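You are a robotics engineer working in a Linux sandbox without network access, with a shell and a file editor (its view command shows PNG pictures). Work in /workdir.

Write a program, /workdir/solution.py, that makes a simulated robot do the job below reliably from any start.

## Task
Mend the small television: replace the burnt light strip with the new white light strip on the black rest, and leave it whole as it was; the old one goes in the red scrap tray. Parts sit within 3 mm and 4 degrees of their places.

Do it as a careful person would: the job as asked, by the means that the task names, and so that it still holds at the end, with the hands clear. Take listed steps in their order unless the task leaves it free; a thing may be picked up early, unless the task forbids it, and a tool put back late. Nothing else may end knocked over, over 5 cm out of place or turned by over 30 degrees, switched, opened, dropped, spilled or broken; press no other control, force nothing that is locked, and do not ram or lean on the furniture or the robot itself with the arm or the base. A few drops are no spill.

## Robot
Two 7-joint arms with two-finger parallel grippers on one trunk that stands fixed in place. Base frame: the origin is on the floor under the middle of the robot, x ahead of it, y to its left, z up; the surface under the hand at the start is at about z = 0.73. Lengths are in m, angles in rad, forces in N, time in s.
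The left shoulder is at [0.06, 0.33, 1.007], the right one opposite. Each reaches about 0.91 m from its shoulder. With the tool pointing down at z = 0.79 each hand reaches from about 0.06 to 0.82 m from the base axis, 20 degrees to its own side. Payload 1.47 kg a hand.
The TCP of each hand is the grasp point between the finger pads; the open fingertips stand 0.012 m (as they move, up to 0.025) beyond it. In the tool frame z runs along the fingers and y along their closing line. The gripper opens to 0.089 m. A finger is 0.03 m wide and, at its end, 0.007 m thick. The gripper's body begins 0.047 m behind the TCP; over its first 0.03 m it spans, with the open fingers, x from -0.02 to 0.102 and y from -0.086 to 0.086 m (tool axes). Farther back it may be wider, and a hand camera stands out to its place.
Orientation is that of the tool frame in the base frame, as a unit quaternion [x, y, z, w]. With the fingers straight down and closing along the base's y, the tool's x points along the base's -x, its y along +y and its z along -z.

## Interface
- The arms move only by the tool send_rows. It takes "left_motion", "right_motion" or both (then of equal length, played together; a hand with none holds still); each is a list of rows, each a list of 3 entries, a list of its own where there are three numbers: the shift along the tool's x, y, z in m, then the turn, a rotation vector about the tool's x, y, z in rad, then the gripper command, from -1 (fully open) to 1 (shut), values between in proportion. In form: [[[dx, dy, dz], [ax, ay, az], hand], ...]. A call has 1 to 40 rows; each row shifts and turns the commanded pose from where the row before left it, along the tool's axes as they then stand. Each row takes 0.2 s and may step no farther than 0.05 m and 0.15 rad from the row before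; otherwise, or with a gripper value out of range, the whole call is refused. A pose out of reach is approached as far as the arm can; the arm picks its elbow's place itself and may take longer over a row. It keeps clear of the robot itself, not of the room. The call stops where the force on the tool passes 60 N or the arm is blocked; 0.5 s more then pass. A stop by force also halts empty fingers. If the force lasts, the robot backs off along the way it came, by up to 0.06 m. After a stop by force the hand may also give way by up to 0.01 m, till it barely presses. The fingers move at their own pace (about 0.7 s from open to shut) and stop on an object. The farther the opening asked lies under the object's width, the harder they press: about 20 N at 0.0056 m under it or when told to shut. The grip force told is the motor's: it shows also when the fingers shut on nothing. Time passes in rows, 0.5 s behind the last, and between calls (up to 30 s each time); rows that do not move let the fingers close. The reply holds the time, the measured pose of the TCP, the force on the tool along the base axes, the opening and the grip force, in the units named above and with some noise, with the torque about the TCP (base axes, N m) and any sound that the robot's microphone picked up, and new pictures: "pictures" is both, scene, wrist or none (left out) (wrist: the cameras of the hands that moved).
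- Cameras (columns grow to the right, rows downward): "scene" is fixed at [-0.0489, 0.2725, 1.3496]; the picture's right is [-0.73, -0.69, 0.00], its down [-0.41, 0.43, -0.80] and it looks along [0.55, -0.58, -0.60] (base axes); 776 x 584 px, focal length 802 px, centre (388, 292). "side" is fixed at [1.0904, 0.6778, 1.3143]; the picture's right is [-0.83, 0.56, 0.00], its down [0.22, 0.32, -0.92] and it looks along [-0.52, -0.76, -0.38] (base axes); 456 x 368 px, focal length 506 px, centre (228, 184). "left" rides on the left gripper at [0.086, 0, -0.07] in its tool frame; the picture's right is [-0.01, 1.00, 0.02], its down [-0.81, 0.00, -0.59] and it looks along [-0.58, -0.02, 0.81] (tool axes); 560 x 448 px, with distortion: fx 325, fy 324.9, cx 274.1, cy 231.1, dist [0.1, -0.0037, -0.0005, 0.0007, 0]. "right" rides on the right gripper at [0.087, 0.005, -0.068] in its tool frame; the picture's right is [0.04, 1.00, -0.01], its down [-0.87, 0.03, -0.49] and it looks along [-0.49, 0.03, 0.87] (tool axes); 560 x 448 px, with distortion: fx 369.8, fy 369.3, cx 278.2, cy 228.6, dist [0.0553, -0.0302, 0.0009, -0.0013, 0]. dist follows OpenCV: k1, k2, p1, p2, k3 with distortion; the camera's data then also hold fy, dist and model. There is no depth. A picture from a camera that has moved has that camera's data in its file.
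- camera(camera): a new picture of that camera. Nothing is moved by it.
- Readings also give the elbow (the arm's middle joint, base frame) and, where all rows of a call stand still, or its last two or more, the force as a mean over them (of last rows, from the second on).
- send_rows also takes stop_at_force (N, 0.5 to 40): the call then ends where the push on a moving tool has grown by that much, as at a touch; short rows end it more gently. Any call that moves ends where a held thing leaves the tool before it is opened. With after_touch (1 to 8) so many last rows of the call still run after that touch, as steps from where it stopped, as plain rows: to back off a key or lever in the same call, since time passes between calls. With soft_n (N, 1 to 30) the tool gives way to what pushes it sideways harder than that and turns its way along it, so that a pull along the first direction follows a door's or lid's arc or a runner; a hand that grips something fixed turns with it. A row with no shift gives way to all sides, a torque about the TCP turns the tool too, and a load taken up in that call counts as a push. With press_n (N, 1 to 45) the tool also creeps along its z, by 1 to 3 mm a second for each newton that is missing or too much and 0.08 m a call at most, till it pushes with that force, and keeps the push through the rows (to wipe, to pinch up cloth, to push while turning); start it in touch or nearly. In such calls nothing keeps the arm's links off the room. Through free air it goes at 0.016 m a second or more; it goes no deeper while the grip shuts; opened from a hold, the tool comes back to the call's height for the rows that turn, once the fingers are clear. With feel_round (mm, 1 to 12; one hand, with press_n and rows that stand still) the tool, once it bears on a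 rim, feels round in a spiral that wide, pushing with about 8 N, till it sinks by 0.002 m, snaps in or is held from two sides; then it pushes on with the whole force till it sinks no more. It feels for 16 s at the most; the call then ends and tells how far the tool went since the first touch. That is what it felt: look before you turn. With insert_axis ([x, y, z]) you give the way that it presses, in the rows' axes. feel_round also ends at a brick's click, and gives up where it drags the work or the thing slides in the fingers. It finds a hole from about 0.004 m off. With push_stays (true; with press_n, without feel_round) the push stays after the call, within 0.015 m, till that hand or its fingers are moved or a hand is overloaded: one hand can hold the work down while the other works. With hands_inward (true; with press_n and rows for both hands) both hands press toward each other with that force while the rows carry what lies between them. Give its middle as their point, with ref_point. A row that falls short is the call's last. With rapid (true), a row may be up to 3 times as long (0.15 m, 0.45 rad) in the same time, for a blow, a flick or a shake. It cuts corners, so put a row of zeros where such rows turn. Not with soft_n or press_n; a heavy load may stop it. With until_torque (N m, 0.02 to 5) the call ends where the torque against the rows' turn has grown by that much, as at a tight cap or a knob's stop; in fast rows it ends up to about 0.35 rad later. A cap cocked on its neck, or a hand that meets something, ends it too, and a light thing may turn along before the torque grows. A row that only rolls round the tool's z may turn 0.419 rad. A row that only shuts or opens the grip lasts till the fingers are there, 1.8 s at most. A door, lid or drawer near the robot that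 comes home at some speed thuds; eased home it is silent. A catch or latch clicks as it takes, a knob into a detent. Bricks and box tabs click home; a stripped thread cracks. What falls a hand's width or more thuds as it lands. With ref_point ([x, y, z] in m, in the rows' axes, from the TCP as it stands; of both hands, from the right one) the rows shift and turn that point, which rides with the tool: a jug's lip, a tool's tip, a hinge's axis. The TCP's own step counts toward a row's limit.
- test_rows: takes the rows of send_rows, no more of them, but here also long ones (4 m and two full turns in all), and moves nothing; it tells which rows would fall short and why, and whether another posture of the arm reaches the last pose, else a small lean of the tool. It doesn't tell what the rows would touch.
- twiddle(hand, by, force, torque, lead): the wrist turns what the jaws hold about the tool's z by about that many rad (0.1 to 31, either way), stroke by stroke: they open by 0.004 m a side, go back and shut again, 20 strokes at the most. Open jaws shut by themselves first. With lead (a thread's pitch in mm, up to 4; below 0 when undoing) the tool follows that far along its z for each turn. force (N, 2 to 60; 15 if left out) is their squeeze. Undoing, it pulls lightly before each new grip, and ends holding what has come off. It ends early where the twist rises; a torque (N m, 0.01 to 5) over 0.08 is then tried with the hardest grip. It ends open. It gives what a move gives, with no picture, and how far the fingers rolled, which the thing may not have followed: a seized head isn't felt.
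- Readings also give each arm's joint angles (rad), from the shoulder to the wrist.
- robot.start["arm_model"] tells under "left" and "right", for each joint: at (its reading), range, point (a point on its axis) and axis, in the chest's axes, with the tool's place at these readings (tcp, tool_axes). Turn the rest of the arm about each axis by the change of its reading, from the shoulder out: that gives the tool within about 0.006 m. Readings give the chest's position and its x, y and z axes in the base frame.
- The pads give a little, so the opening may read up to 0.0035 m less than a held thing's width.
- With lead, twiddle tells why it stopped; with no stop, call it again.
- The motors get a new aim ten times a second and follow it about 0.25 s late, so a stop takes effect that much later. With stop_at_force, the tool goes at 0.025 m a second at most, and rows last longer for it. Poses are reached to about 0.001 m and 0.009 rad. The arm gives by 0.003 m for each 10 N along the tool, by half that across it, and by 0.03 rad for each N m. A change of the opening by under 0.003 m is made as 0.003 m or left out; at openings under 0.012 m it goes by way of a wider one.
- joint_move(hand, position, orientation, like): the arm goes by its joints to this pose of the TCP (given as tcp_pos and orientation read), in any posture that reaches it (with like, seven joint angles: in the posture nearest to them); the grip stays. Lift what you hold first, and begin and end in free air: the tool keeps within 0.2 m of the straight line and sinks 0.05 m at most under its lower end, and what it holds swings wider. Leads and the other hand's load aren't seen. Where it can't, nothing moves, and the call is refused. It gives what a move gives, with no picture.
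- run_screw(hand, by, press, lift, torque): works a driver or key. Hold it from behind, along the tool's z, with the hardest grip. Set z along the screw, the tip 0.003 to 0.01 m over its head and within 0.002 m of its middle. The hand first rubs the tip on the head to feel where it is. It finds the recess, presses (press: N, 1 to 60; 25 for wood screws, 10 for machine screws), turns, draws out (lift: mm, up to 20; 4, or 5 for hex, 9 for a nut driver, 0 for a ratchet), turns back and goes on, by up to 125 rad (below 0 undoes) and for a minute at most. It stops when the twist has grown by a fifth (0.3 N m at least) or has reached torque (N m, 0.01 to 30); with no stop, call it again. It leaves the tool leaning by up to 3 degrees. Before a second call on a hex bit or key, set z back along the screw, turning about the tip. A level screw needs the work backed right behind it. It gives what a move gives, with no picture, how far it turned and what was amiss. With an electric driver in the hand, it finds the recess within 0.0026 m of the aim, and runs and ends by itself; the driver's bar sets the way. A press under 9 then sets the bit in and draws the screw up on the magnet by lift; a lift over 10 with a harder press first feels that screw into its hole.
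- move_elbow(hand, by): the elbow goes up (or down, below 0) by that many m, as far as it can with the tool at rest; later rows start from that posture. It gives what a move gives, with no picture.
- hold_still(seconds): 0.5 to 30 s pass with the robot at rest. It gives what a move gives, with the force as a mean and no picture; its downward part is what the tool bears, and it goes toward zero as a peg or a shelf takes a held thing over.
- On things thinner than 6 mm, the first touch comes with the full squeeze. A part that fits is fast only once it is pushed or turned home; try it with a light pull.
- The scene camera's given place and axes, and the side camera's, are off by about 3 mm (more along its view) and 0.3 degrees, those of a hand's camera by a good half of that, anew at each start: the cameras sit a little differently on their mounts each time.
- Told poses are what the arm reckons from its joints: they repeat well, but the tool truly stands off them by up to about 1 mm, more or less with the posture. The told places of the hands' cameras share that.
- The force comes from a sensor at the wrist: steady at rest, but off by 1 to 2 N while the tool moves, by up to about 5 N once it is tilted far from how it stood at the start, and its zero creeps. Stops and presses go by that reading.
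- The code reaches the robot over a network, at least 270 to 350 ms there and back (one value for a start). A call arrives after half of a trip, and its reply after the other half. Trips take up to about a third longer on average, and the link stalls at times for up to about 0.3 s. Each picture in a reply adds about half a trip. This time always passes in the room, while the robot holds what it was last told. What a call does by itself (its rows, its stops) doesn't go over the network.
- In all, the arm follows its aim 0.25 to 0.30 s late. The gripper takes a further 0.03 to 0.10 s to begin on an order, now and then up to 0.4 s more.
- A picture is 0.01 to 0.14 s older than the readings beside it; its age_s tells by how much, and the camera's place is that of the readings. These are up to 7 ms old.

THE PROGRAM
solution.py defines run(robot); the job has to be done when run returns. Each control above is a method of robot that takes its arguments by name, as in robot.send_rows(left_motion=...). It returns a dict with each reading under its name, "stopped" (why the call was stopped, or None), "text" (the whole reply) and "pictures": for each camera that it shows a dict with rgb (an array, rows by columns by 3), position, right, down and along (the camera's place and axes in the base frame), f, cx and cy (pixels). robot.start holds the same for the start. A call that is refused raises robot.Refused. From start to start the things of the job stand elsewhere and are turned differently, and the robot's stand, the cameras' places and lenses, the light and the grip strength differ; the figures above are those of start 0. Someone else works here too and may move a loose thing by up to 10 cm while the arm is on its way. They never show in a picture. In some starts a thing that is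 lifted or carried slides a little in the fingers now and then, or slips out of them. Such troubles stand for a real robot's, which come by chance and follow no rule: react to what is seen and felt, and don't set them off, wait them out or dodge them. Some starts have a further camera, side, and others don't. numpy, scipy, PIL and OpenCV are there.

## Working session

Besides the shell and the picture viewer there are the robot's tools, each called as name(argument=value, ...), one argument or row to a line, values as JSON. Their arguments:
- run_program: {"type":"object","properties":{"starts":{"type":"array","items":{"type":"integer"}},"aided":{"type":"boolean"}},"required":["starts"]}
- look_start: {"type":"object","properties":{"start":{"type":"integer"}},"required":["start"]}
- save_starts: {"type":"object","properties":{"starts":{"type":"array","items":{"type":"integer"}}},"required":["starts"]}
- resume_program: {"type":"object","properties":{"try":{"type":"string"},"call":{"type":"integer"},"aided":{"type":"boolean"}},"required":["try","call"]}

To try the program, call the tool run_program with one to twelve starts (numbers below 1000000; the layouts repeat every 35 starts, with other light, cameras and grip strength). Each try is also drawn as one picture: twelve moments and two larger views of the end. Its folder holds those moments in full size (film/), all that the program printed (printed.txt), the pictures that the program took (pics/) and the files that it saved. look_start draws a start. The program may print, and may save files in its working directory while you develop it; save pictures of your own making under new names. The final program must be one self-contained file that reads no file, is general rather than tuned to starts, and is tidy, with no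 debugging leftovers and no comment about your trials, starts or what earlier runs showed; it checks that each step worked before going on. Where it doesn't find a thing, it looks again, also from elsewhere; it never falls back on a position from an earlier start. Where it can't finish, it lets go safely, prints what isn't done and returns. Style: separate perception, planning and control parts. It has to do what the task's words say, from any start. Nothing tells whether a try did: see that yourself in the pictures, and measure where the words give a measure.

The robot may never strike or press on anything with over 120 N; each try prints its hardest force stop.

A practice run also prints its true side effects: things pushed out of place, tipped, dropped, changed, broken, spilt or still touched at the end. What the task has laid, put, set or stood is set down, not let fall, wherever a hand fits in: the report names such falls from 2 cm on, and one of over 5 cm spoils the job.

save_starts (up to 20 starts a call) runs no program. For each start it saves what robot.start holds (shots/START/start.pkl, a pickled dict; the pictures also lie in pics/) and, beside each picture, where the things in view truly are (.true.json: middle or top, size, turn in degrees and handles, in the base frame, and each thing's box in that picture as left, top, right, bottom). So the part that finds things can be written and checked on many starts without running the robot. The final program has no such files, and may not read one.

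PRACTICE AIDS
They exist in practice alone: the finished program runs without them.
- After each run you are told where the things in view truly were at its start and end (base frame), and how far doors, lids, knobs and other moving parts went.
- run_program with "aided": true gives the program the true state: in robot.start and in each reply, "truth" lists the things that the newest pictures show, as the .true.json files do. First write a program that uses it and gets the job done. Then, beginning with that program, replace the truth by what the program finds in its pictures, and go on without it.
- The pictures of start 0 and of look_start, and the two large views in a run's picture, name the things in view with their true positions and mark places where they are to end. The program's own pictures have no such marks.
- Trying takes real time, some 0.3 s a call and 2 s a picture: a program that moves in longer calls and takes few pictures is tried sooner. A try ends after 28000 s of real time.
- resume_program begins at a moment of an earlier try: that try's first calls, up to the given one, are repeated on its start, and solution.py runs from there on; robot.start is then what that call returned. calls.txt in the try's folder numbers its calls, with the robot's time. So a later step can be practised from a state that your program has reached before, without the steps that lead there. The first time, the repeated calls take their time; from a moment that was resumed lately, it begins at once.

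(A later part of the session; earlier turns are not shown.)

```bash
cd /workdir && cat src/35_finding.py src/50_control.py
```

```text
# --- Finding a part: a coarse search over a plane, then a fit of its edges in the pictures. ---

# What a fit may change: shifts along and turns about the part's axes, and its size.
LEVEL_AT_HEIGHT = np.array([1, 1, 0, 0, 0, 8, 0])
LEVEL = np.array([1, 1, 1, 0, 0, 8, 0])
ANY_PLACE = np.array([1, 1, 1, 0, 0, 0, 0])
ANY_POSE = np.array([1, 1, 1, 8, 8, 8, 0])
ANY_SIZE = np.array([0, 0, 0, 0, 0, 0, 8])


@dataclass
class Sighting:
    pose: np.ndarray
    growth: float    # size relative to the model
    support: int     # edge points that the pictures confirm
    share: float     # ... as a share of those in view, along or across the part, whichever is less
    whole: bool      # whether edges both along and across the part were in view


def fit(part, views, guess, freedom, slack=0.005):
    """Refine a pose that is at most about `slack` off."""
    pose, total = guess, np.zeros(7)
    for fraction in (1, 0.7, 0.45, 0.25, 0.1, 0):
        matches, reaches = [], []
        for view in views:
            pixels_per_metre = view.focal[0] / np.linalg.norm(view.eye - pose[:3, 3])
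            reaches.append(np.clip(round(fraction * slack * pixels_per_metre), 3, 30))
            edges = part.edges(apply(np.linalg.inv(pose), view.eye))
            matches.append(match_edges(view, edges, pose, part.channel, reaches[-1]))
        if sum(len(m.pixels) for m in matches) < 10:
            return Sighting(guess, 1.0, 0, 0.0, False)
        step, errors = robust_solve(lambda values: pixel_errors(matches, pose @ nudge(values)),
                                    freedom * slack / 2, -total, max(reaches) / 2.5)
        pose, total = pose @ nudge(step), total + step
    confirmed = sum((m.edges for m in matches), NO_EDGES)[np.abs(errors) < max(1.2, part.edge_tolerance * pixels_per_metre)]
    found, expected = (np.bincount(np.abs(edges.tangents[:, 1]) > 0.5, minlength=2)
                       for edges in (confirmed, sum((m.expected for m in matches), NO_EDGES)))
    growth, in_view = np.linalg.norm(pose[:3, 0]), expected >= 5
    return Sighting(pose_of(pose[:3, :3] / growth, pose[:3, 3]), growth, found.sum(),
                    np.min(found[in_view] / expected[in_view], initial=1.0), in_view.all())


def slope_field(part, views, grid, plane):
    """Directions in which the part's channel rises on a plane, as complex numbers of at most unit size."""
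    field, count = 0j, 0.0
    for view in views:
        pixels = grid.pixels(view, plane)
        image = cv2.GaussianBlur(sample(view.channel(part.search_channel()), pixels), (0, 0), 0.9)
        seen = cv2.erode(view.shows(pixels).astype(np.uint8), np.ones((5, 5)))
        along_x, along_y = np.gradient(image)
        slope = along_x + 1j * along_y
        field, count = field + seen * slope / (np.abs(slope) + 0.04), count + seen
    return (field / np.sqrt(np.maximum(count, 1))).astype(np.complex64)


def search(part, views, plane, radius, yaw_range=np.pi / 2, count=3):
    """The likeliest poses, with scores, within `radius` of a plane's origin and `yaw_range` of its axes."""
    grid = TopView((0, 0), radius + np.linalg.norm(part.half) + 0.005, part.search_cell)
    size = (fft.next_fast_len(len(grid.xs)),) * 2
    spectrum = fft.fft2(slope_field(part, views, grid, plane), size)
    near = np.hypot(grid.xs[:, None], grid.ys) <= radius
    edges, peaks = part.edges(), []
    for yaw in np.arange(-yaw_range, yaw_range, np.radians(1.5)):
        turned, pattern = edges.moved(turn(Z, yaw)), np.zeros(size, np.complex64)
        cells = np.rint(turned.points[:, :2] / grid.cell).astype(int)
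        np.add.at(pattern, tuple(cells.T), turned.uphill[:, 0] + 1j * turned.uphill[:, 1])
        scores = fft.ifft2(spectrum * np.conj(fft.fft2(pattern))).real[:len(near), :len(near)] * near
        i, j = np.unravel_index(scores.argmax(), scores.shape)
        peaks.append((scores[i, j] / len(cells), plane @ level((grid.xs[i], grid.ys[j], 0), yaw)))
    distinct = []
    for score, pose in sorted(peaks, key=lambda peak: -peak[0]):
        gaps = [difference(pose, other) for _, other in distinct]
        if len(distinct) < count and all(distance > 0.008 or angle > 0.1 for distance, angle in gaps):
            distinct.append((score, pose))
    return distinct


def best_sighting(part, views, guesses, freedom, slack=0.005, leniency=0.0, partly=False):
    """The best supported fit that looks like the part, or None. With `partly`, its ends may be out of view."""
    def merit(sighting):
        return sighting.support * sighting.share * (sighting.whole or partly)

    sightings = [fit(part, views, guess, freedom, slack) for guess in guesses]
    if sightings and max(sightings, key=merit).share < 0.95:    # a fit may have caught on a neighbouring edge
        guess = guesses[np.argmax([merit(sighting) for sighting in sightings])]
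        sightings += [fit(part, views, guess @ shift(*0.7 * slack * way), freedom, 0.55 * slack) for way in (0 * X, X, -X, Y, -Y)]
    return max((s for s in sightings if merit(s) and s.share >= part.least_share - leniency and s.support >= part.least_support
                and part.plausible(views, s.pose)), key=merit, default=None)


def hunt(part, views, guesses, freedom, leniency=0.0):
    """The best sighting from rough guesses: each fit is begun again from its result, and from nearer and farther."""
    for slack, allowance in ((0.008, 1.0), (0.008, 1.0), (0.006, leniency)):
        sighting = best_sighting(part, views, guesses, freedom, slack, allowance)
        if sighting is None:
            break
        sight = freedom[2] * unit(sighting.pose[:3, 3] - views[0].eye)
        guesses = [shift(*farther * sight) @ sighting.pose for farther in (0, 0.012, -0.012)]
    return sighting


def spot_screen(view, plane, radius):
    """The screen as it would be if it lay in `plane`, whatever its size; None if the view doesn't show it."""
    peaks = []
    for scale in (0.88, 0.92, 0.96, 1.0, 1.04, 1.08, 1.12):
        part = screen_part(scale)
        part.search_cell = 0.005
        peaks += [(score, pose, part) for score, pose in search(part, [view], plane, radius, count=1)]
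    _, guess, part = max(peaks, key=lambda peak: peak[0])
    sighting = best_sighting(part, [view], [guess], LEVEL_AT_HEIGHT + ANY_SIZE, 0.008, leniency=0.15)
    if sighting:
        sighting.growth *= part.scale
    return sighting


def triangulate(views, points):
    """Where two views' lines of sight through a point each meet, and how many times as far off as the first point that is."""
    first, second = (point - view.eye for point, view in zip(points, views))
    stretch = np.linalg.lstsq(np.column_stack([first, -second]), views[1].eye - views[0].eye, rcond=None)[0][0]
    return views[0].eye + stretch * first, stretch


def measure_screen(views, near):
    """The screen's pose and size, from where the lines of sight of two views to its middle meet."""
    sightings = [spot_screen(view, near, 0.15) for view in views]
    if not all(sightings):
        return None
    middle, stretch = triangulate(views, [s.pose[:3, 3] for s in sightings])
    scale = sightings[0].growth * stretch
    sighting = best_sighting(screen_part(scale), views, [pose_of(sightings[0].pose[:3, :3], middle)], LEVEL + ANY_SIZE)
    if sighting:
        sighting.growth *= scale
    return sighting


def blue_spots(view, case, height):
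    """Where, at this height, the blue things inside the case would stand."""
    floor = apply(case.pose, box_corners(*grown(case.box()[:2], -0.006), (-case.depth, -0.008)))
    inside = np.zeros_like(view.open_area)
    cv2.fillConvexPoly(inside, cv2.convexHull(np.rint(view.project(floor)).astype(np.int32)), 1)
    inside = (inside & view.open_area) > 0
    if not inside.any():
        return []
    blueness = cv2.blur(view.channel(BLUENESS), (3, 3))
    blue = inside & (blueness > np.median(blueness[inside]) + 0.2)
    _, _, stats, middles = cv2.connectedComponentsWithStats(blue.astype(np.uint8))
    return [view.on_plane(middle, height) for middle, stat in zip(middles[1:], stats[1:]) if stat[-1] > 80]


def measure_post(post, views, spots):
    """The pose of a post that may have toppled, from where each of two views shows its middle. It leans toward its own x."""
    middle, _ = triangulate(views, spots)
    attitudes = [(yaw_of(post.pose), 0.0), *itertools.product(YAWS, np.radians([30, 50, 70, 90]))]
    poses = [level(middle, yaw) @ turn(Y, tilt) @ shift(*-post.middle) for yaw, tilt in attitudes]
    return max(poses, key=lambda pose: 0.1 * (tilt_of(pose) < 0.1) + sum(
        fit(post, [view], pose, ANY_PLACE, 0.003).share for view in views))


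class Bench:
    """What is known of the work place: the table's height, the bare parts of its mat, and the parts."""

    def __init__(self, screen_pose, scale):
        self.screen, self.diffuser, self.case = screen_part(scale), diffuser_part(scale), Case(scale)
        self.old_strip, self.new_strip, self.tray = Strip(scale, True), Strip(scale, False), Tray(scale)
        self.posts = {(side, end): Post(scale) for side in (-1, 1) for end in (-1, 1)}
        self.screen.pose = screen_pose
        self.case.pose = raised(screen_pose, -self.screen.seat_height)
        self.in_set = [self.case, self.screen]    # the parts that move when the case moves
        self.table = self.case.pose[2, 3] + self.case.bottom
        self.grid = TopView(screen_pose[:2, 3], 0.7, 0.005)
        self.bare_mat = self.bare = None

    def placed_parts(self):
        parts = (self.screen, self.diffuser, self.case, self.case.strip, self.old_strip, self.new_strip, self.tray,
                 *self.posts.values())
        return [part for part in parts if part.pose is not None]

    def note(self, part, pose):
        """Record where a part was seen. The case, or a panel on it, also tells where the rest of the set is."""
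        if part in self.in_set and isinstance(part, Hollow):
            change = self.on_table(part, pose) @ inverse(self.on_table(part, part.pose))
            change = raised(change, pose[2, 3] - part.pose[2, 3] if part is self.case else 0.0)
            for other in self.in_set:
                other.pose = change @ other.pose
        part.pose = pose

    def put_in_set(self, part, place):
        part.pose = self.case.pose @ place
        if part not in self.in_set:
            self.in_set.append(part)

    def take_from_set(self, part):
        if part in self.in_set:
            self.in_set.remove(part)

    def on_table(self, part, pose):
        return level((*pose[:2, 3], self.table - part.bottom), yaw_of(pose))

    def fallen(self, part, pose):
        """Where a part that has left the fingers at this pose is likely to lie."""
        if part in self.in_set:
            return part.pose
        floors = [self.table]
        for other in (self.case, self.screen, self.diffuser, self.tray):
            if other is not part and other.pose is not None and other.covers(pose[:3, 3]):
                floors.append(other.pose[2, 3] - (0.0 if isinstance(part, Panel) else other.depth))
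        return level((*pose[:2, 3], min(pose[2, 3], max(floors) - part.bottom)), yaw_of(pose))

    def guesses(self, part, views, near, radius):
        """Rough poses of what looks like the part, within a radius and at the heights where it may lie."""
        if isinstance(part, Post):
            floor = self.case.pose[2, 3] - self.case.depth
            others = [post.pose[:2, 3] for post in self.posts.values() if post is not part]
            spots = [spot for spot in blue_spots(views[0], self.case, floor + part.middle[2]) if cdist([spot[:2]], others).min() > 0.01]
            return [level(spot - part.middle, yaw_of(near)) for spot in spots if np.linalg.norm(spot - near[:3, 3]) < radius]
        peaks = [peak for plane in self.planes(part, near, radius) for peak in search(part, views, plane, radius)]
        return [pose for _, pose in sorted(peaks, key=lambda peak: -peak[0])
                if not (part is self.new_strip and self.case.holds_strip_at(pose))][:12]

    def planes(self, part, near, radius):
        """A loose part may lie on the table, on other parts or propped up on them; a wide search takes coarser steps."""
        heights, tilts = [near[2, 3]], [0 * X]
        if isinstance(part, (Panel, Strip)):
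            levels = self.table - part.bottom + np.arange(0.003, 0.06, 0.013 if radius < 0.15 else 0.026)
            heights += [height for height in levels if abs(height - near[2, 3]) > 0.006]
            if 0.05 < radius < 0.15:
                tilts += [0.18 * X, -0.18 * X] + [0.25 * Y, -0.25 * Y] * isinstance(part, Panel)
        return [level((*near[:2, 3], height), yaw_of(near)) @ turn(tilt) for height in heights for tilt in tilts]

    def map_mat(self, views):
        """Mark where the views show the blue mat that lies round the set, and the bare wood just beside it."""
        places = np.stack(np.meshgrid(self.grid.xs, self.grid.ys, [0.0], indexing="ij"), -1)[:, :, 0]
        from_set = (np.abs(apply(inverse(self.case.pose), places)[..., :2]) - self.case.half).max(-1)
        labels = cv2.connectedComponents(self.same_colour(views, (from_set > 0.02) & (from_set < 0.2), blue=True))[1]
        self.bare_mat = np.isin(labels, labels[(from_set < 0.15) & (labels > 0)])
        from_mat = self.grid.inset(~self.bare_mat)
        wood = self.same_colour(views, (from_mat > 0.04) & (from_mat < 0.11), blue=False) & (from_mat < 0.07)
        self.bare = cv2.morphologyEx(wood | self.bare_mat, cv2.MORPH_CLOSE, np.ones((3, 3)))

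    def same_colour(self, views, region, blue):
        """The cells that some view shows in the usual bluish, or else reddish, colour of a region."""
        alike = np.zeros(region.shape, np.uint8)
        for view in views:
            pixels = self.grid.pixels(view, shift(z=self.table))
            colours = np.log(sample(cv2.blur(view.rgb, (3, 3)), pixels) + 6)
            hue, lightness, seen = colours[..., :0:-1] - colours[..., :1], colours.mean(-1), view.shows(pixels)
            samples = seen & region & (hue[..., 0] > 0.15 if blue else hue[..., 0] < -0.25)
            if samples.sum() > 200:
                usual = np.median(hue[samples], 0)
                seen &= lightness > np.median(lightness[samples]) - 0.55
                alike |= seen & (np.linalg.norm(hue - usual, axis=-1) < 0.05 + (0.3 if blue else 0.2) * abs(usual[0]))
        return cv2.morphologyEx(cv2.morphologyEx(alike, cv2.MORPH_CLOSE, np.ones((2, 2))), cv2.MORPH_OPEN, np.ones((5, 5)))

# =============================================================================
# Control
# =============================================================================

class Hands:
    """Moves, grips and pictures. Rows count from the commanded pose, so that pose is kept track of as `aims`.

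    Each move returns whether it was stopped.
    """
    MOST_ROWS = 40

    def __init__(self, robot):
        self.robot, self.readings = robot, dict(robot.start)
        self.aims = {hand: self.tool(hand) for hand in HANDS}
        self.asked_openings = dict.fromkeys(HANDS, FULL_OPENING)
        self.zero_forces, self.sounds = {hand: np.zeros(3) for hand in HANDS}, ""
        pictures = robot.start["pictures"]
        self.mounts = {hand: inverse(self.tool(hand)) @ View(pictures[hand]).camera for hand in HANDS}
        self.mount_errors = {hand: measure_mount_error([pictures[hand]], [self.tool(hand)])[0] for hand in HANDS}

    def tool(self, hand):
        rotation = Rotation.from_quat(self.readings[f"{hand}_orientation"]).as_matrix()
        return pose_of(rotation, self.readings[f"{hand}_tcp_pos"])

    def joints(self, hand):
        return np.array(self.readings[f"{hand}_joint angles"])

    def opening(self, hand):
        return float(np.clip(self.readings[f"{hand}_gripper_width"], 0, FULL_OPENING))

    def force(self, hand):
        """The force on a hand, counted from the last `tare`."""
        return self.readings.get(f"{hand}_mean force", self.readings[f"{hand}_ft_force"]) - self.zero_forces[hand]

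    def load(self, hand):
        return -self.force(hand)[2]

    def tare(self, hand):
        self.zero_forces[hand] += self.force(hand)

    def heard(self):
        """The sounds since this was last asked."""
        sounds, self.sounds = self.sounds, ""
        return sounds

    def look(self, camera):
        reply = self.robot.camera(camera=camera)
        self.sounds += str(reply.get("heard", ""))
        picture = reply["pictures"][camera]
        if camera not in HANDS:
            return View(picture)
        tool = View(picture).camera @ inverse(self.mounts[camera])
        return View(picture, tool, self.opening(camera), self.mount_errors[camera])

    def move(self, hand, *poses, step=0.035, **options):
        """Go through the poses in straight lines, `step` m a row at the most."""
        path = [self.aims[hand]]
        for pose in poses:
            length, angle = difference(path[-1], pose)
            path += steps_between(path[-1], pose, int(max(length / step, angle / 0.12)) + 1)[1:]
        stopped = self._send({hand: path}, **options) or difference(path[-1], self.tool(hand))[0] > 0.005
        # The joints' play scatters the readings round the aim, so a free hand's aim follows them only by half.
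        self.aims[hand] = between(path[-1], self.tool(hand), 1.0 if stopped else 0.5)
        return stopped

    def touch(self, hand, pose, force=4.0, step=0.0015):
        """Creep toward a pose until something resists with this force."""
        start = self.aims[hand]
        stopped = self.move(hand, pose, step=step, stop_at_force=force)
        if stopped:
            way, gone = pose[:3, 3] - start[:3, 3], self.tool(hand)[:3, 3] - start[:3, 3]
            self.aims[hand] = between(start, pose, gone @ way / (way @ way))
        return stopped

    def strain(self, ways, rows=2):
        """Lead the aims of hands that are held back by what they touch through poses, and let the forces settle."""
        paths = {hand: [self.aims[hand]] for hand in ways}
        for hand, poses in ways.items():
            for pose in poses:
                paths[hand] += steps_between(paths[hand][-1], pose, rows)[1:]
        stopped = self._send({hand: path + path[-1:] * 3 for hand, path in paths.items()})
        self.aims.update({hand: self.tool(hand) if stopped else path[-1] for hand, path in paths.items()})
        return stopped

    def swing(self, hand, pose, posture):
        """Go to a pose by the joints, or else in a straight line."""
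        try:
            reply = self.robot.joint_move(hand=hand, position=pose[:3, 3].tolist(), like=posture.tolist(),
                                          orientation=Rotation.from_matrix(pose[:3, :3]).as_quat().tolist())
        except self.robot.Refused:
            return self.move(hand, pose)
        stopped = self._note(reply)
        self.aims[hand] = self.tool(hand) if stopped else pose
        return stopped

    def set_opening(self, hand, opening):
        if abs(opening - self.asked_openings[hand]) > 0.002:
            self.asked_openings[hand] = opening
            self._send({hand: [self.aims[hand]] * 3})

    def _rows(self, hand, path):
        command = float(np.clip(1 - 2 * self.asked_openings[hand] / FULL_OPENING, -1, 1))
        changes = (inverse(before) @ after for before, after in zip(path, path[1:]))
        return [[change[:3, 3].round(7).tolist(), rotation_vector(change).round(7).tolist(), command] for change in changes]

    def _send(self, paths, **options):
        for first in range(0, max(map(len, paths.values())) - 1, self.MOST_ROWS):
            motions = {f"{hand}_motion": self._rows(hand, path[first:first + self.MOST_ROWS + 1])
                       for hand, path in paths.items()}
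            if self._note(self.robot.send_rows(**motions, **options)):
                return True
        return False

    def _note(self, reply):
        self.readings = {key: value for key, value in self.readings.items() if "mean force" not in key}
        self.readings.update(reply)
        self.sounds += str(reply.get("heard", ""))
        if "leant on" in reply["text"]:
            print("An arm leant on something.")
        return bool(reply["stopped"])
```

```bash
cd /workdir && cat src/30_parts.py; cat build.py; cat dev/r.sh; ls dev; ls runs | tail -30
```

```text
# --- What the parts look like. Sizes are nominal; one measured factor scales them all. ---

def rectangle(half, uphill_inward, spacing, middle=(0, 0, 0)):
    """The four sides of a level rectangle, each with its outward direction."""
    for across, along in ((X, Y), (Y, X)):
        for outward in (across, -across):
            mid, reach = middle + outward * np.append(half, 0), along * np.append(half, 0)
            yield line(mid - reach, mid + reach, -outward if uphill_inward else outward, spacing), outward


def wall_angle(edges, wall_normal, depth, eye):
    """Under what angle an eye sees the wall below each edge point; negative where it is hidden."""
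    sight = eye - edges.points
    return depth * (sight @ wall_normal) / np.sum(sight ** 2, 1)


def typical(views, points, weights, quantile=0.5):
    """A channel's typical value over those points that the views show; NaN if they show none."""
    values = []
    for view in views:
        pixels = view.project(points)
        values.extend(sample(view.channel(weights), pixels)[view.shows(pixels)])
    return np.quantile(values, quantile) if values else np.nan


class Part:
    """A part's long axis is its y; `pose` is where it was last known to be."""
    channel = BRIGHTNESS
    search_cell = 0.0025
    least_support, least_share = 40, 0.7
    edge_tolerance = 0.0003

    def __init__(self, name, scale, half, heights):
        self.name, self.scale, self.pose = name, scale, None
        self.half = scale * np.array(half)
        self.bottom, self.top = scale * np.array(heights)

    def edges(self, eye=None):
        """The edges to be seen from `eye`, which is given in the part's frame."""
        raise NotImplementedError

    def search_channel(self):
        return self.channel

    def plausible(self, views, pose):
        """Whether the colours at this pose are the part's."""
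        return True

    def box(self):
        return (-self.half[0], self.half[0]), (-self.half[1], self.half[1]), (self.bottom, self.top)

    def blocks(self):
        """The boxes that a hand has to stay out of."""
        return [self.box()]

    def covers(self, points, margin=0.0):
        """Whether points lie within the part's outline, as seen from above."""
        return bool(np.all(np.abs(apply(inverse(self.pose), points)[..., :2]) < self.half + margin))

    def corners(self, pose=None, margin=0.0):
        xs, ys, zs = self.box()
        return apply(self.pose if pose is None else pose, box_corners(*grown((xs, ys), margin), zs))


class Hollow(Part):
    """A floor with a rim round it; the origin is in the middle, level with the rim's top."""

    def __init__(self, name, scale, half, height, rim, depth):
        super().__init__(name, scale, half, (-height, 0.0))
        self.rim, self.depth = scale * rim, scale * depth

    def blocks(self):
        (xs, ys, zs), (x, y) = self.box(), self.half - self.rim
        return [(xs, ys, (zs[0], -self.depth)), ((xs[0], -x), ys, zs), ((x, xs[1]), ys, zs),
                (xs, (ys[0], -y), zs), (xs, (y, ys[1]), zs)]


class Panel(Hollow):
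    """A sheet in a bright frame; when it is home, its top lies `seat_height` above the case's rim."""
    least_share = 0.75

    def __init__(self, name, scale, half, height, rim, depth, side_height, seat_height, dark):
        super().__init__(name, scale, half, height, rim, depth)
        self.side_height, self.seat_height, self.dark = scale * side_height, scale * seat_height, dark
        self.grip_width = self.rim

    def edges(self, eye=None):
        found = NO_EDGES
        for half, sign, depth in ((self.half, 1, self.side_height), (self.half - self.rim, -1, self.depth)):
            for side, outward in rectangle(half, sign > 0, 0.005):
                if eye is not None:    # a wall seen as a sliver would blur the edge above it
                    angle = wall_angle(side, sign * outward, depth, eye)
                    side = side[(angle < 0.001) | (angle > 0.012)]
                found += side
        return found

    def plausible(self, views, pose):
        ring = sum((side for side, _ in rectangle(self.half - self.rim / 2, True, 0.02)), NO_EDGES).points
        rim = typical(views, apply(pose, ring), BRIGHTNESS)
        sheet = typical(views, apply(pose, np.vstack([0.3 * ring, 0.6 * ring])), BRIGHTNESS, 0.3)    # lamps mirror in glass
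        return np.isnan(rim - sheet) or (rim - sheet > 0.35) == self.dark


def screen_part(scale):
    return Panel("screen", scale, (0.0837, 0.1327), height=0.029, rim=0.0137, depth=0.009,
                 side_height=0.029, seat_height=0.023, dark=True)


def diffuser_part(scale):
    return Panel("diffuser", scale, (0.080, 0.129), height=0.017, rim=0.009, depth=0.010,
                 side_height=0.012, seat_height=0.012, dark=False)


class Strip(Part):
    """A light strip; the origin is in the middle of the board's upper face."""
    search_cell = 0.0015
    least_support = 22
    PADS = (-0.066, -0.022, 0.022, 0.066)
    LENSES = (-0.09, 0.0, 0.09)

    def __init__(self, scale, burnt):
        super().__init__("burnt strip" if burnt else "new strip", scale, (0.009, 0.110), (-0.002, 0.0077))
        self.burnt, self.grip_width = burnt, scale * 0.015
        self.outline_shows = not burnt    # the white board's does, until it is taken to where other things are white

    def search_channel(self):
        return self.channel if self.burnt or self.outline_shows else BLUENESS

    def blocks(self):
        (xs, ys, _), lens = self.box(), np.array([-0.5, 0.5]) * self.grip_width
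        return [(xs, ys, (self.bottom, 0.0))] + [(lens, lens + y * self.scale, (0.0, self.top)) for y in self.LENSES]

    def pads(self):
        size, spots = self.scale * np.array([0.00355, 0.00448]), self.scale * np.array(self.PADS)
        return sum((side for y in spots for side, _ in rectangle(size, False, 0.0025, y * Y)), NO_EDGES)

    def edges(self, eye=None):
        found, lenses = self.pads(), self.scale * np.array(self.LENSES)
        if not self.burnt:
            found = sum((circle(y * Y + self.top * Z, 0.00195 * self.scale) for y in lenses), found)
        elif eye is None:    # the soot round the lenses is good enough for a search
            found = sum((circle(y * Y, 0.0085 * self.scale) for y in lenses), found)
        if self.outline_shows:
            outline = sum((side for side, _ in rectangle(self.half, True, 0.004)), NO_EDGES)
            found += outline[np.abs(outline.points[:, 1:2] - lenses).min(1) > 0.012]
        return found

    def shade(self, views, pose, channel, xs=(-0.0065, 0.0065), ys=PADS, z=0.0):
        """A channel's value at these spots; by default that of the bare board."""
        return typical(views, apply(pose, self.scale * box_corners(xs, ys, (z,))), channel)

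    def plausible(self, views, pose):
        shade = functools.partial(self.shade, views, pose)
        pads_are_copper = shade(REDNESS, (0,)) > shade(REDNESS) + 0.05
        if not self.burnt:
            return pads_are_copper
        spots = [shade(BRIGHTNESS, (-0.0025, 0.0025), (y,), 0.003 * (y in self.LENSES)) for y in self.PADS + self.LENSES]
        darker = shade(BRIGHTNESS, (0,), (-0.055, -0.034, 0.034, 0.055)) - np.array(spots)
        return not pads_are_copper and shade(BLUENESS) < -0.2 and np.sum(darker > 0.15) >= 3 + 2 * np.sum(darker <= 0.15)


class Post(Part):
    """A support post, a cylinder with a pointed top; the origin is in the middle of its foot."""
    channel = BLUENESS
    least_support = 16

    def __init__(self, scale):
        super().__init__("post", scale, (0.007, 0.007), (0.0, 0.0184))
        self.grip_width, self.middle = scale * 0.014, scale * 0.007 * Z
        rings = ((0.007, 0.0), (0.007, 0.013), (0.001, 0.0184))
        self.skin = scale * np.vstack([circle(height * Z, radius, 36).points for radius, height in rings])

    def edges(self, eye=None):
        middle = self.skin.mean(0)
        sight, *across = np.linalg.svd([middle - eye])[2]
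        rays = self.skin - eye
        flat = 1000 * (rays @ np.transpose(across)) / (rays @ sight)[:, None]
        corners = self.skin[cv2.convexHull(flat.astype(np.float32), returnPoints=False).ravel()]
        following = np.roll(corners, 1, 0)
        points = (corners + following) / 2
        return Edges(points, unit(following - corners), unit(middle - points))


class Case(Hollow):
    """The open case, with a seat for a strip on either side (-1, 1) and a pin at either end of each."""
    search_cell = 0.002
    least_support, least_share = 20, 0.65
    edge_tolerance = 0.0011    # the strips have play on their pins

    def __init__(self, scale):
        super().__init__("case", scale, (0.080, 0.129), height=0.038, rim=0.004, depth=0.026)
        self.strip = Strip(scale, burnt=False)    # the sound one
        self.filled_seats = (-1, 1)
        self.pin_height = scale * 0.007    # above a seated strip

    def seat(self, side):
        return shift(side * 0.038 * self.scale, 0, -self.strip.bottom - self.depth)

    def pin(self, side, end):
        """Where a post's foot is when the post is home."""
        return self.seat(side) @ shift(y=end * 0.045 * self.scale)

    def lane(self, end):
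        """Where a loose post can stand between the strips."""
        return shift(0, end * 0.08 * self.scale, -self.depth)

    def holds_strip_at(self, pose):
        """Whether a strip at this pose would lie along one of those that the case holds."""
        across = apply(inverse(self.pose) @ pose, (0.05 * Y, -0.05 * Y))[:, 0]
        return self.covers(pose[:3, 3]) and any(np.allclose(across, self.seat(side)[0, 3], atol=0.01)
                                                for side in self.filled_seats)

    def edges(self, eye=None):
        found = sum((self.strip.pads().moved(self.seat(side)) for side in self.filled_seats), NO_EDGES)
        for (inner, outward), (outer, _) in zip(rectangle(self.half - self.rim, True, 0.008), rectangle(self.half, True, 0.008)):
            lining_shows = eye is None or wall_angle(inner, -outward, 1.0, eye)[0] > 0
            found += inner.moved(shift(z=-0.0022 * self.scale)) if lining_shows else outer
        return found

    def plausible(self, views, pose):
        return not self.filled_seats or any(self.strip.plausible(views, pose @ self.seat(side))
                                            for side in self.filled_seats)


class Tray(Hollow):
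    channel = REDNESS
    least_support, least_share = 25, 0.6
    edge_tolerance = 0.0013    # its rim is round

    def __init__(self, scale):
        super().__init__("scrap tray", scale, (0.035, 0.130), height=0.022, rim=0.003, depth=0.018)

    def edges(self, eye=None):
        found = NO_EDGES
        for side, outward in rectangle(self.half, True, 0.006):
            if eye is not None:
                wall_shows = wall_angle(side, outward, 1.0, eye)[0] > 0
                side = side.moved(shift(z=self.bottom + 0.0015 if wall_shows else -0.0015))
            found += side
        return found

    def plausible(self, views, pose):
        floor = box_corners((-0.02, 0.02), np.linspace(-0.1, 0.1, 6), (-self.depth / 2,))
        return all(typical(views, apply(pose, floor), channel) > 0.15 for channel in (REDNESS, CRIMSON))

"""build.py [final] | [resume RUN STEP [CALL]] [stop STEP] [extra FILE]"""
import sys,glob,re
a=sys.argv[1:]
s='\n\n\n'.join(open(f).read().strip('\n') for f in sorted(glob.glob('/workdir/src/*.py')))+'\n'
if 'final' not in a:
    res=None
    if 'resume' in a:
        i=a.index('resume'); run,step=a[i+1],int(a[i+2])
        call=int(a[i+3]) if len(a)>i+3 and a[i+3].isdigit() else min(int(re.findall(r'_(\d+)\.pkl',f)[0]) for f in glob.glob(f'/workdir/runs/{run}/state{step}_*.pkl'))
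        res=(run,step,call); print(res)
    if 'extra' in a: s+=open(a[a.index('extra')+1]).read()
    s+=f"\nDROPS,NDROPS={(eval(a[a.index('drops')+1]),int(a[a.index('drops')+2])) if 'drops' in a else (None,0)}"
    s+=f"\nRESUME={res}\nSTOP={int(a[a.index('stop')+1]) if 'stop' in a else None}\n"+open('/workdir/dev/tail.py').read()
open('/workdir/solution.py','w').write(s)
for d in /workdir/runs/$1_*; do echo "## $(basename $d) $(tail -1 $d/log.txt | cut -c1-150)"; grep -E "TROUBLE|MISSED|leant|REFUSED|thud|left the|slid|slip|crack|Traceback" $d/log.txt | cut -c1-${W:-190} | head -${N:-12}; grep "short" $d/log.txt | awk '{printf "%s %s, ", substr($2,1,3), $NF}'; echo; done
all.sh
ba.py
casebench.py
env.py
fingers.py
kin0.py
lib0.py
lost.py
lostset.py
meas.py
mk.py
mont.py
ortho.py
park.py
plan.py
pop_head.py
pop_head2.py
pop_head3.py
pop_head4.py
r.sh
rel.py
shots.py
striph.py
sub.py
t.py
tail.py
watch.py
x.py
051_start712
051_start713
051_start714
051_start715
051_start716
051_start717
051_start718
051_start719
051_start720
051_start721
051_start722
051_start723
052_start724
052_start725
052_start726
052_start727
052_start728
052_start729
052_start730
052_start731
052_start732
052_start733
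052_start734
052_start752
053_start710
053_start717
053_start724
053_start725
053_start732
053_start734
```

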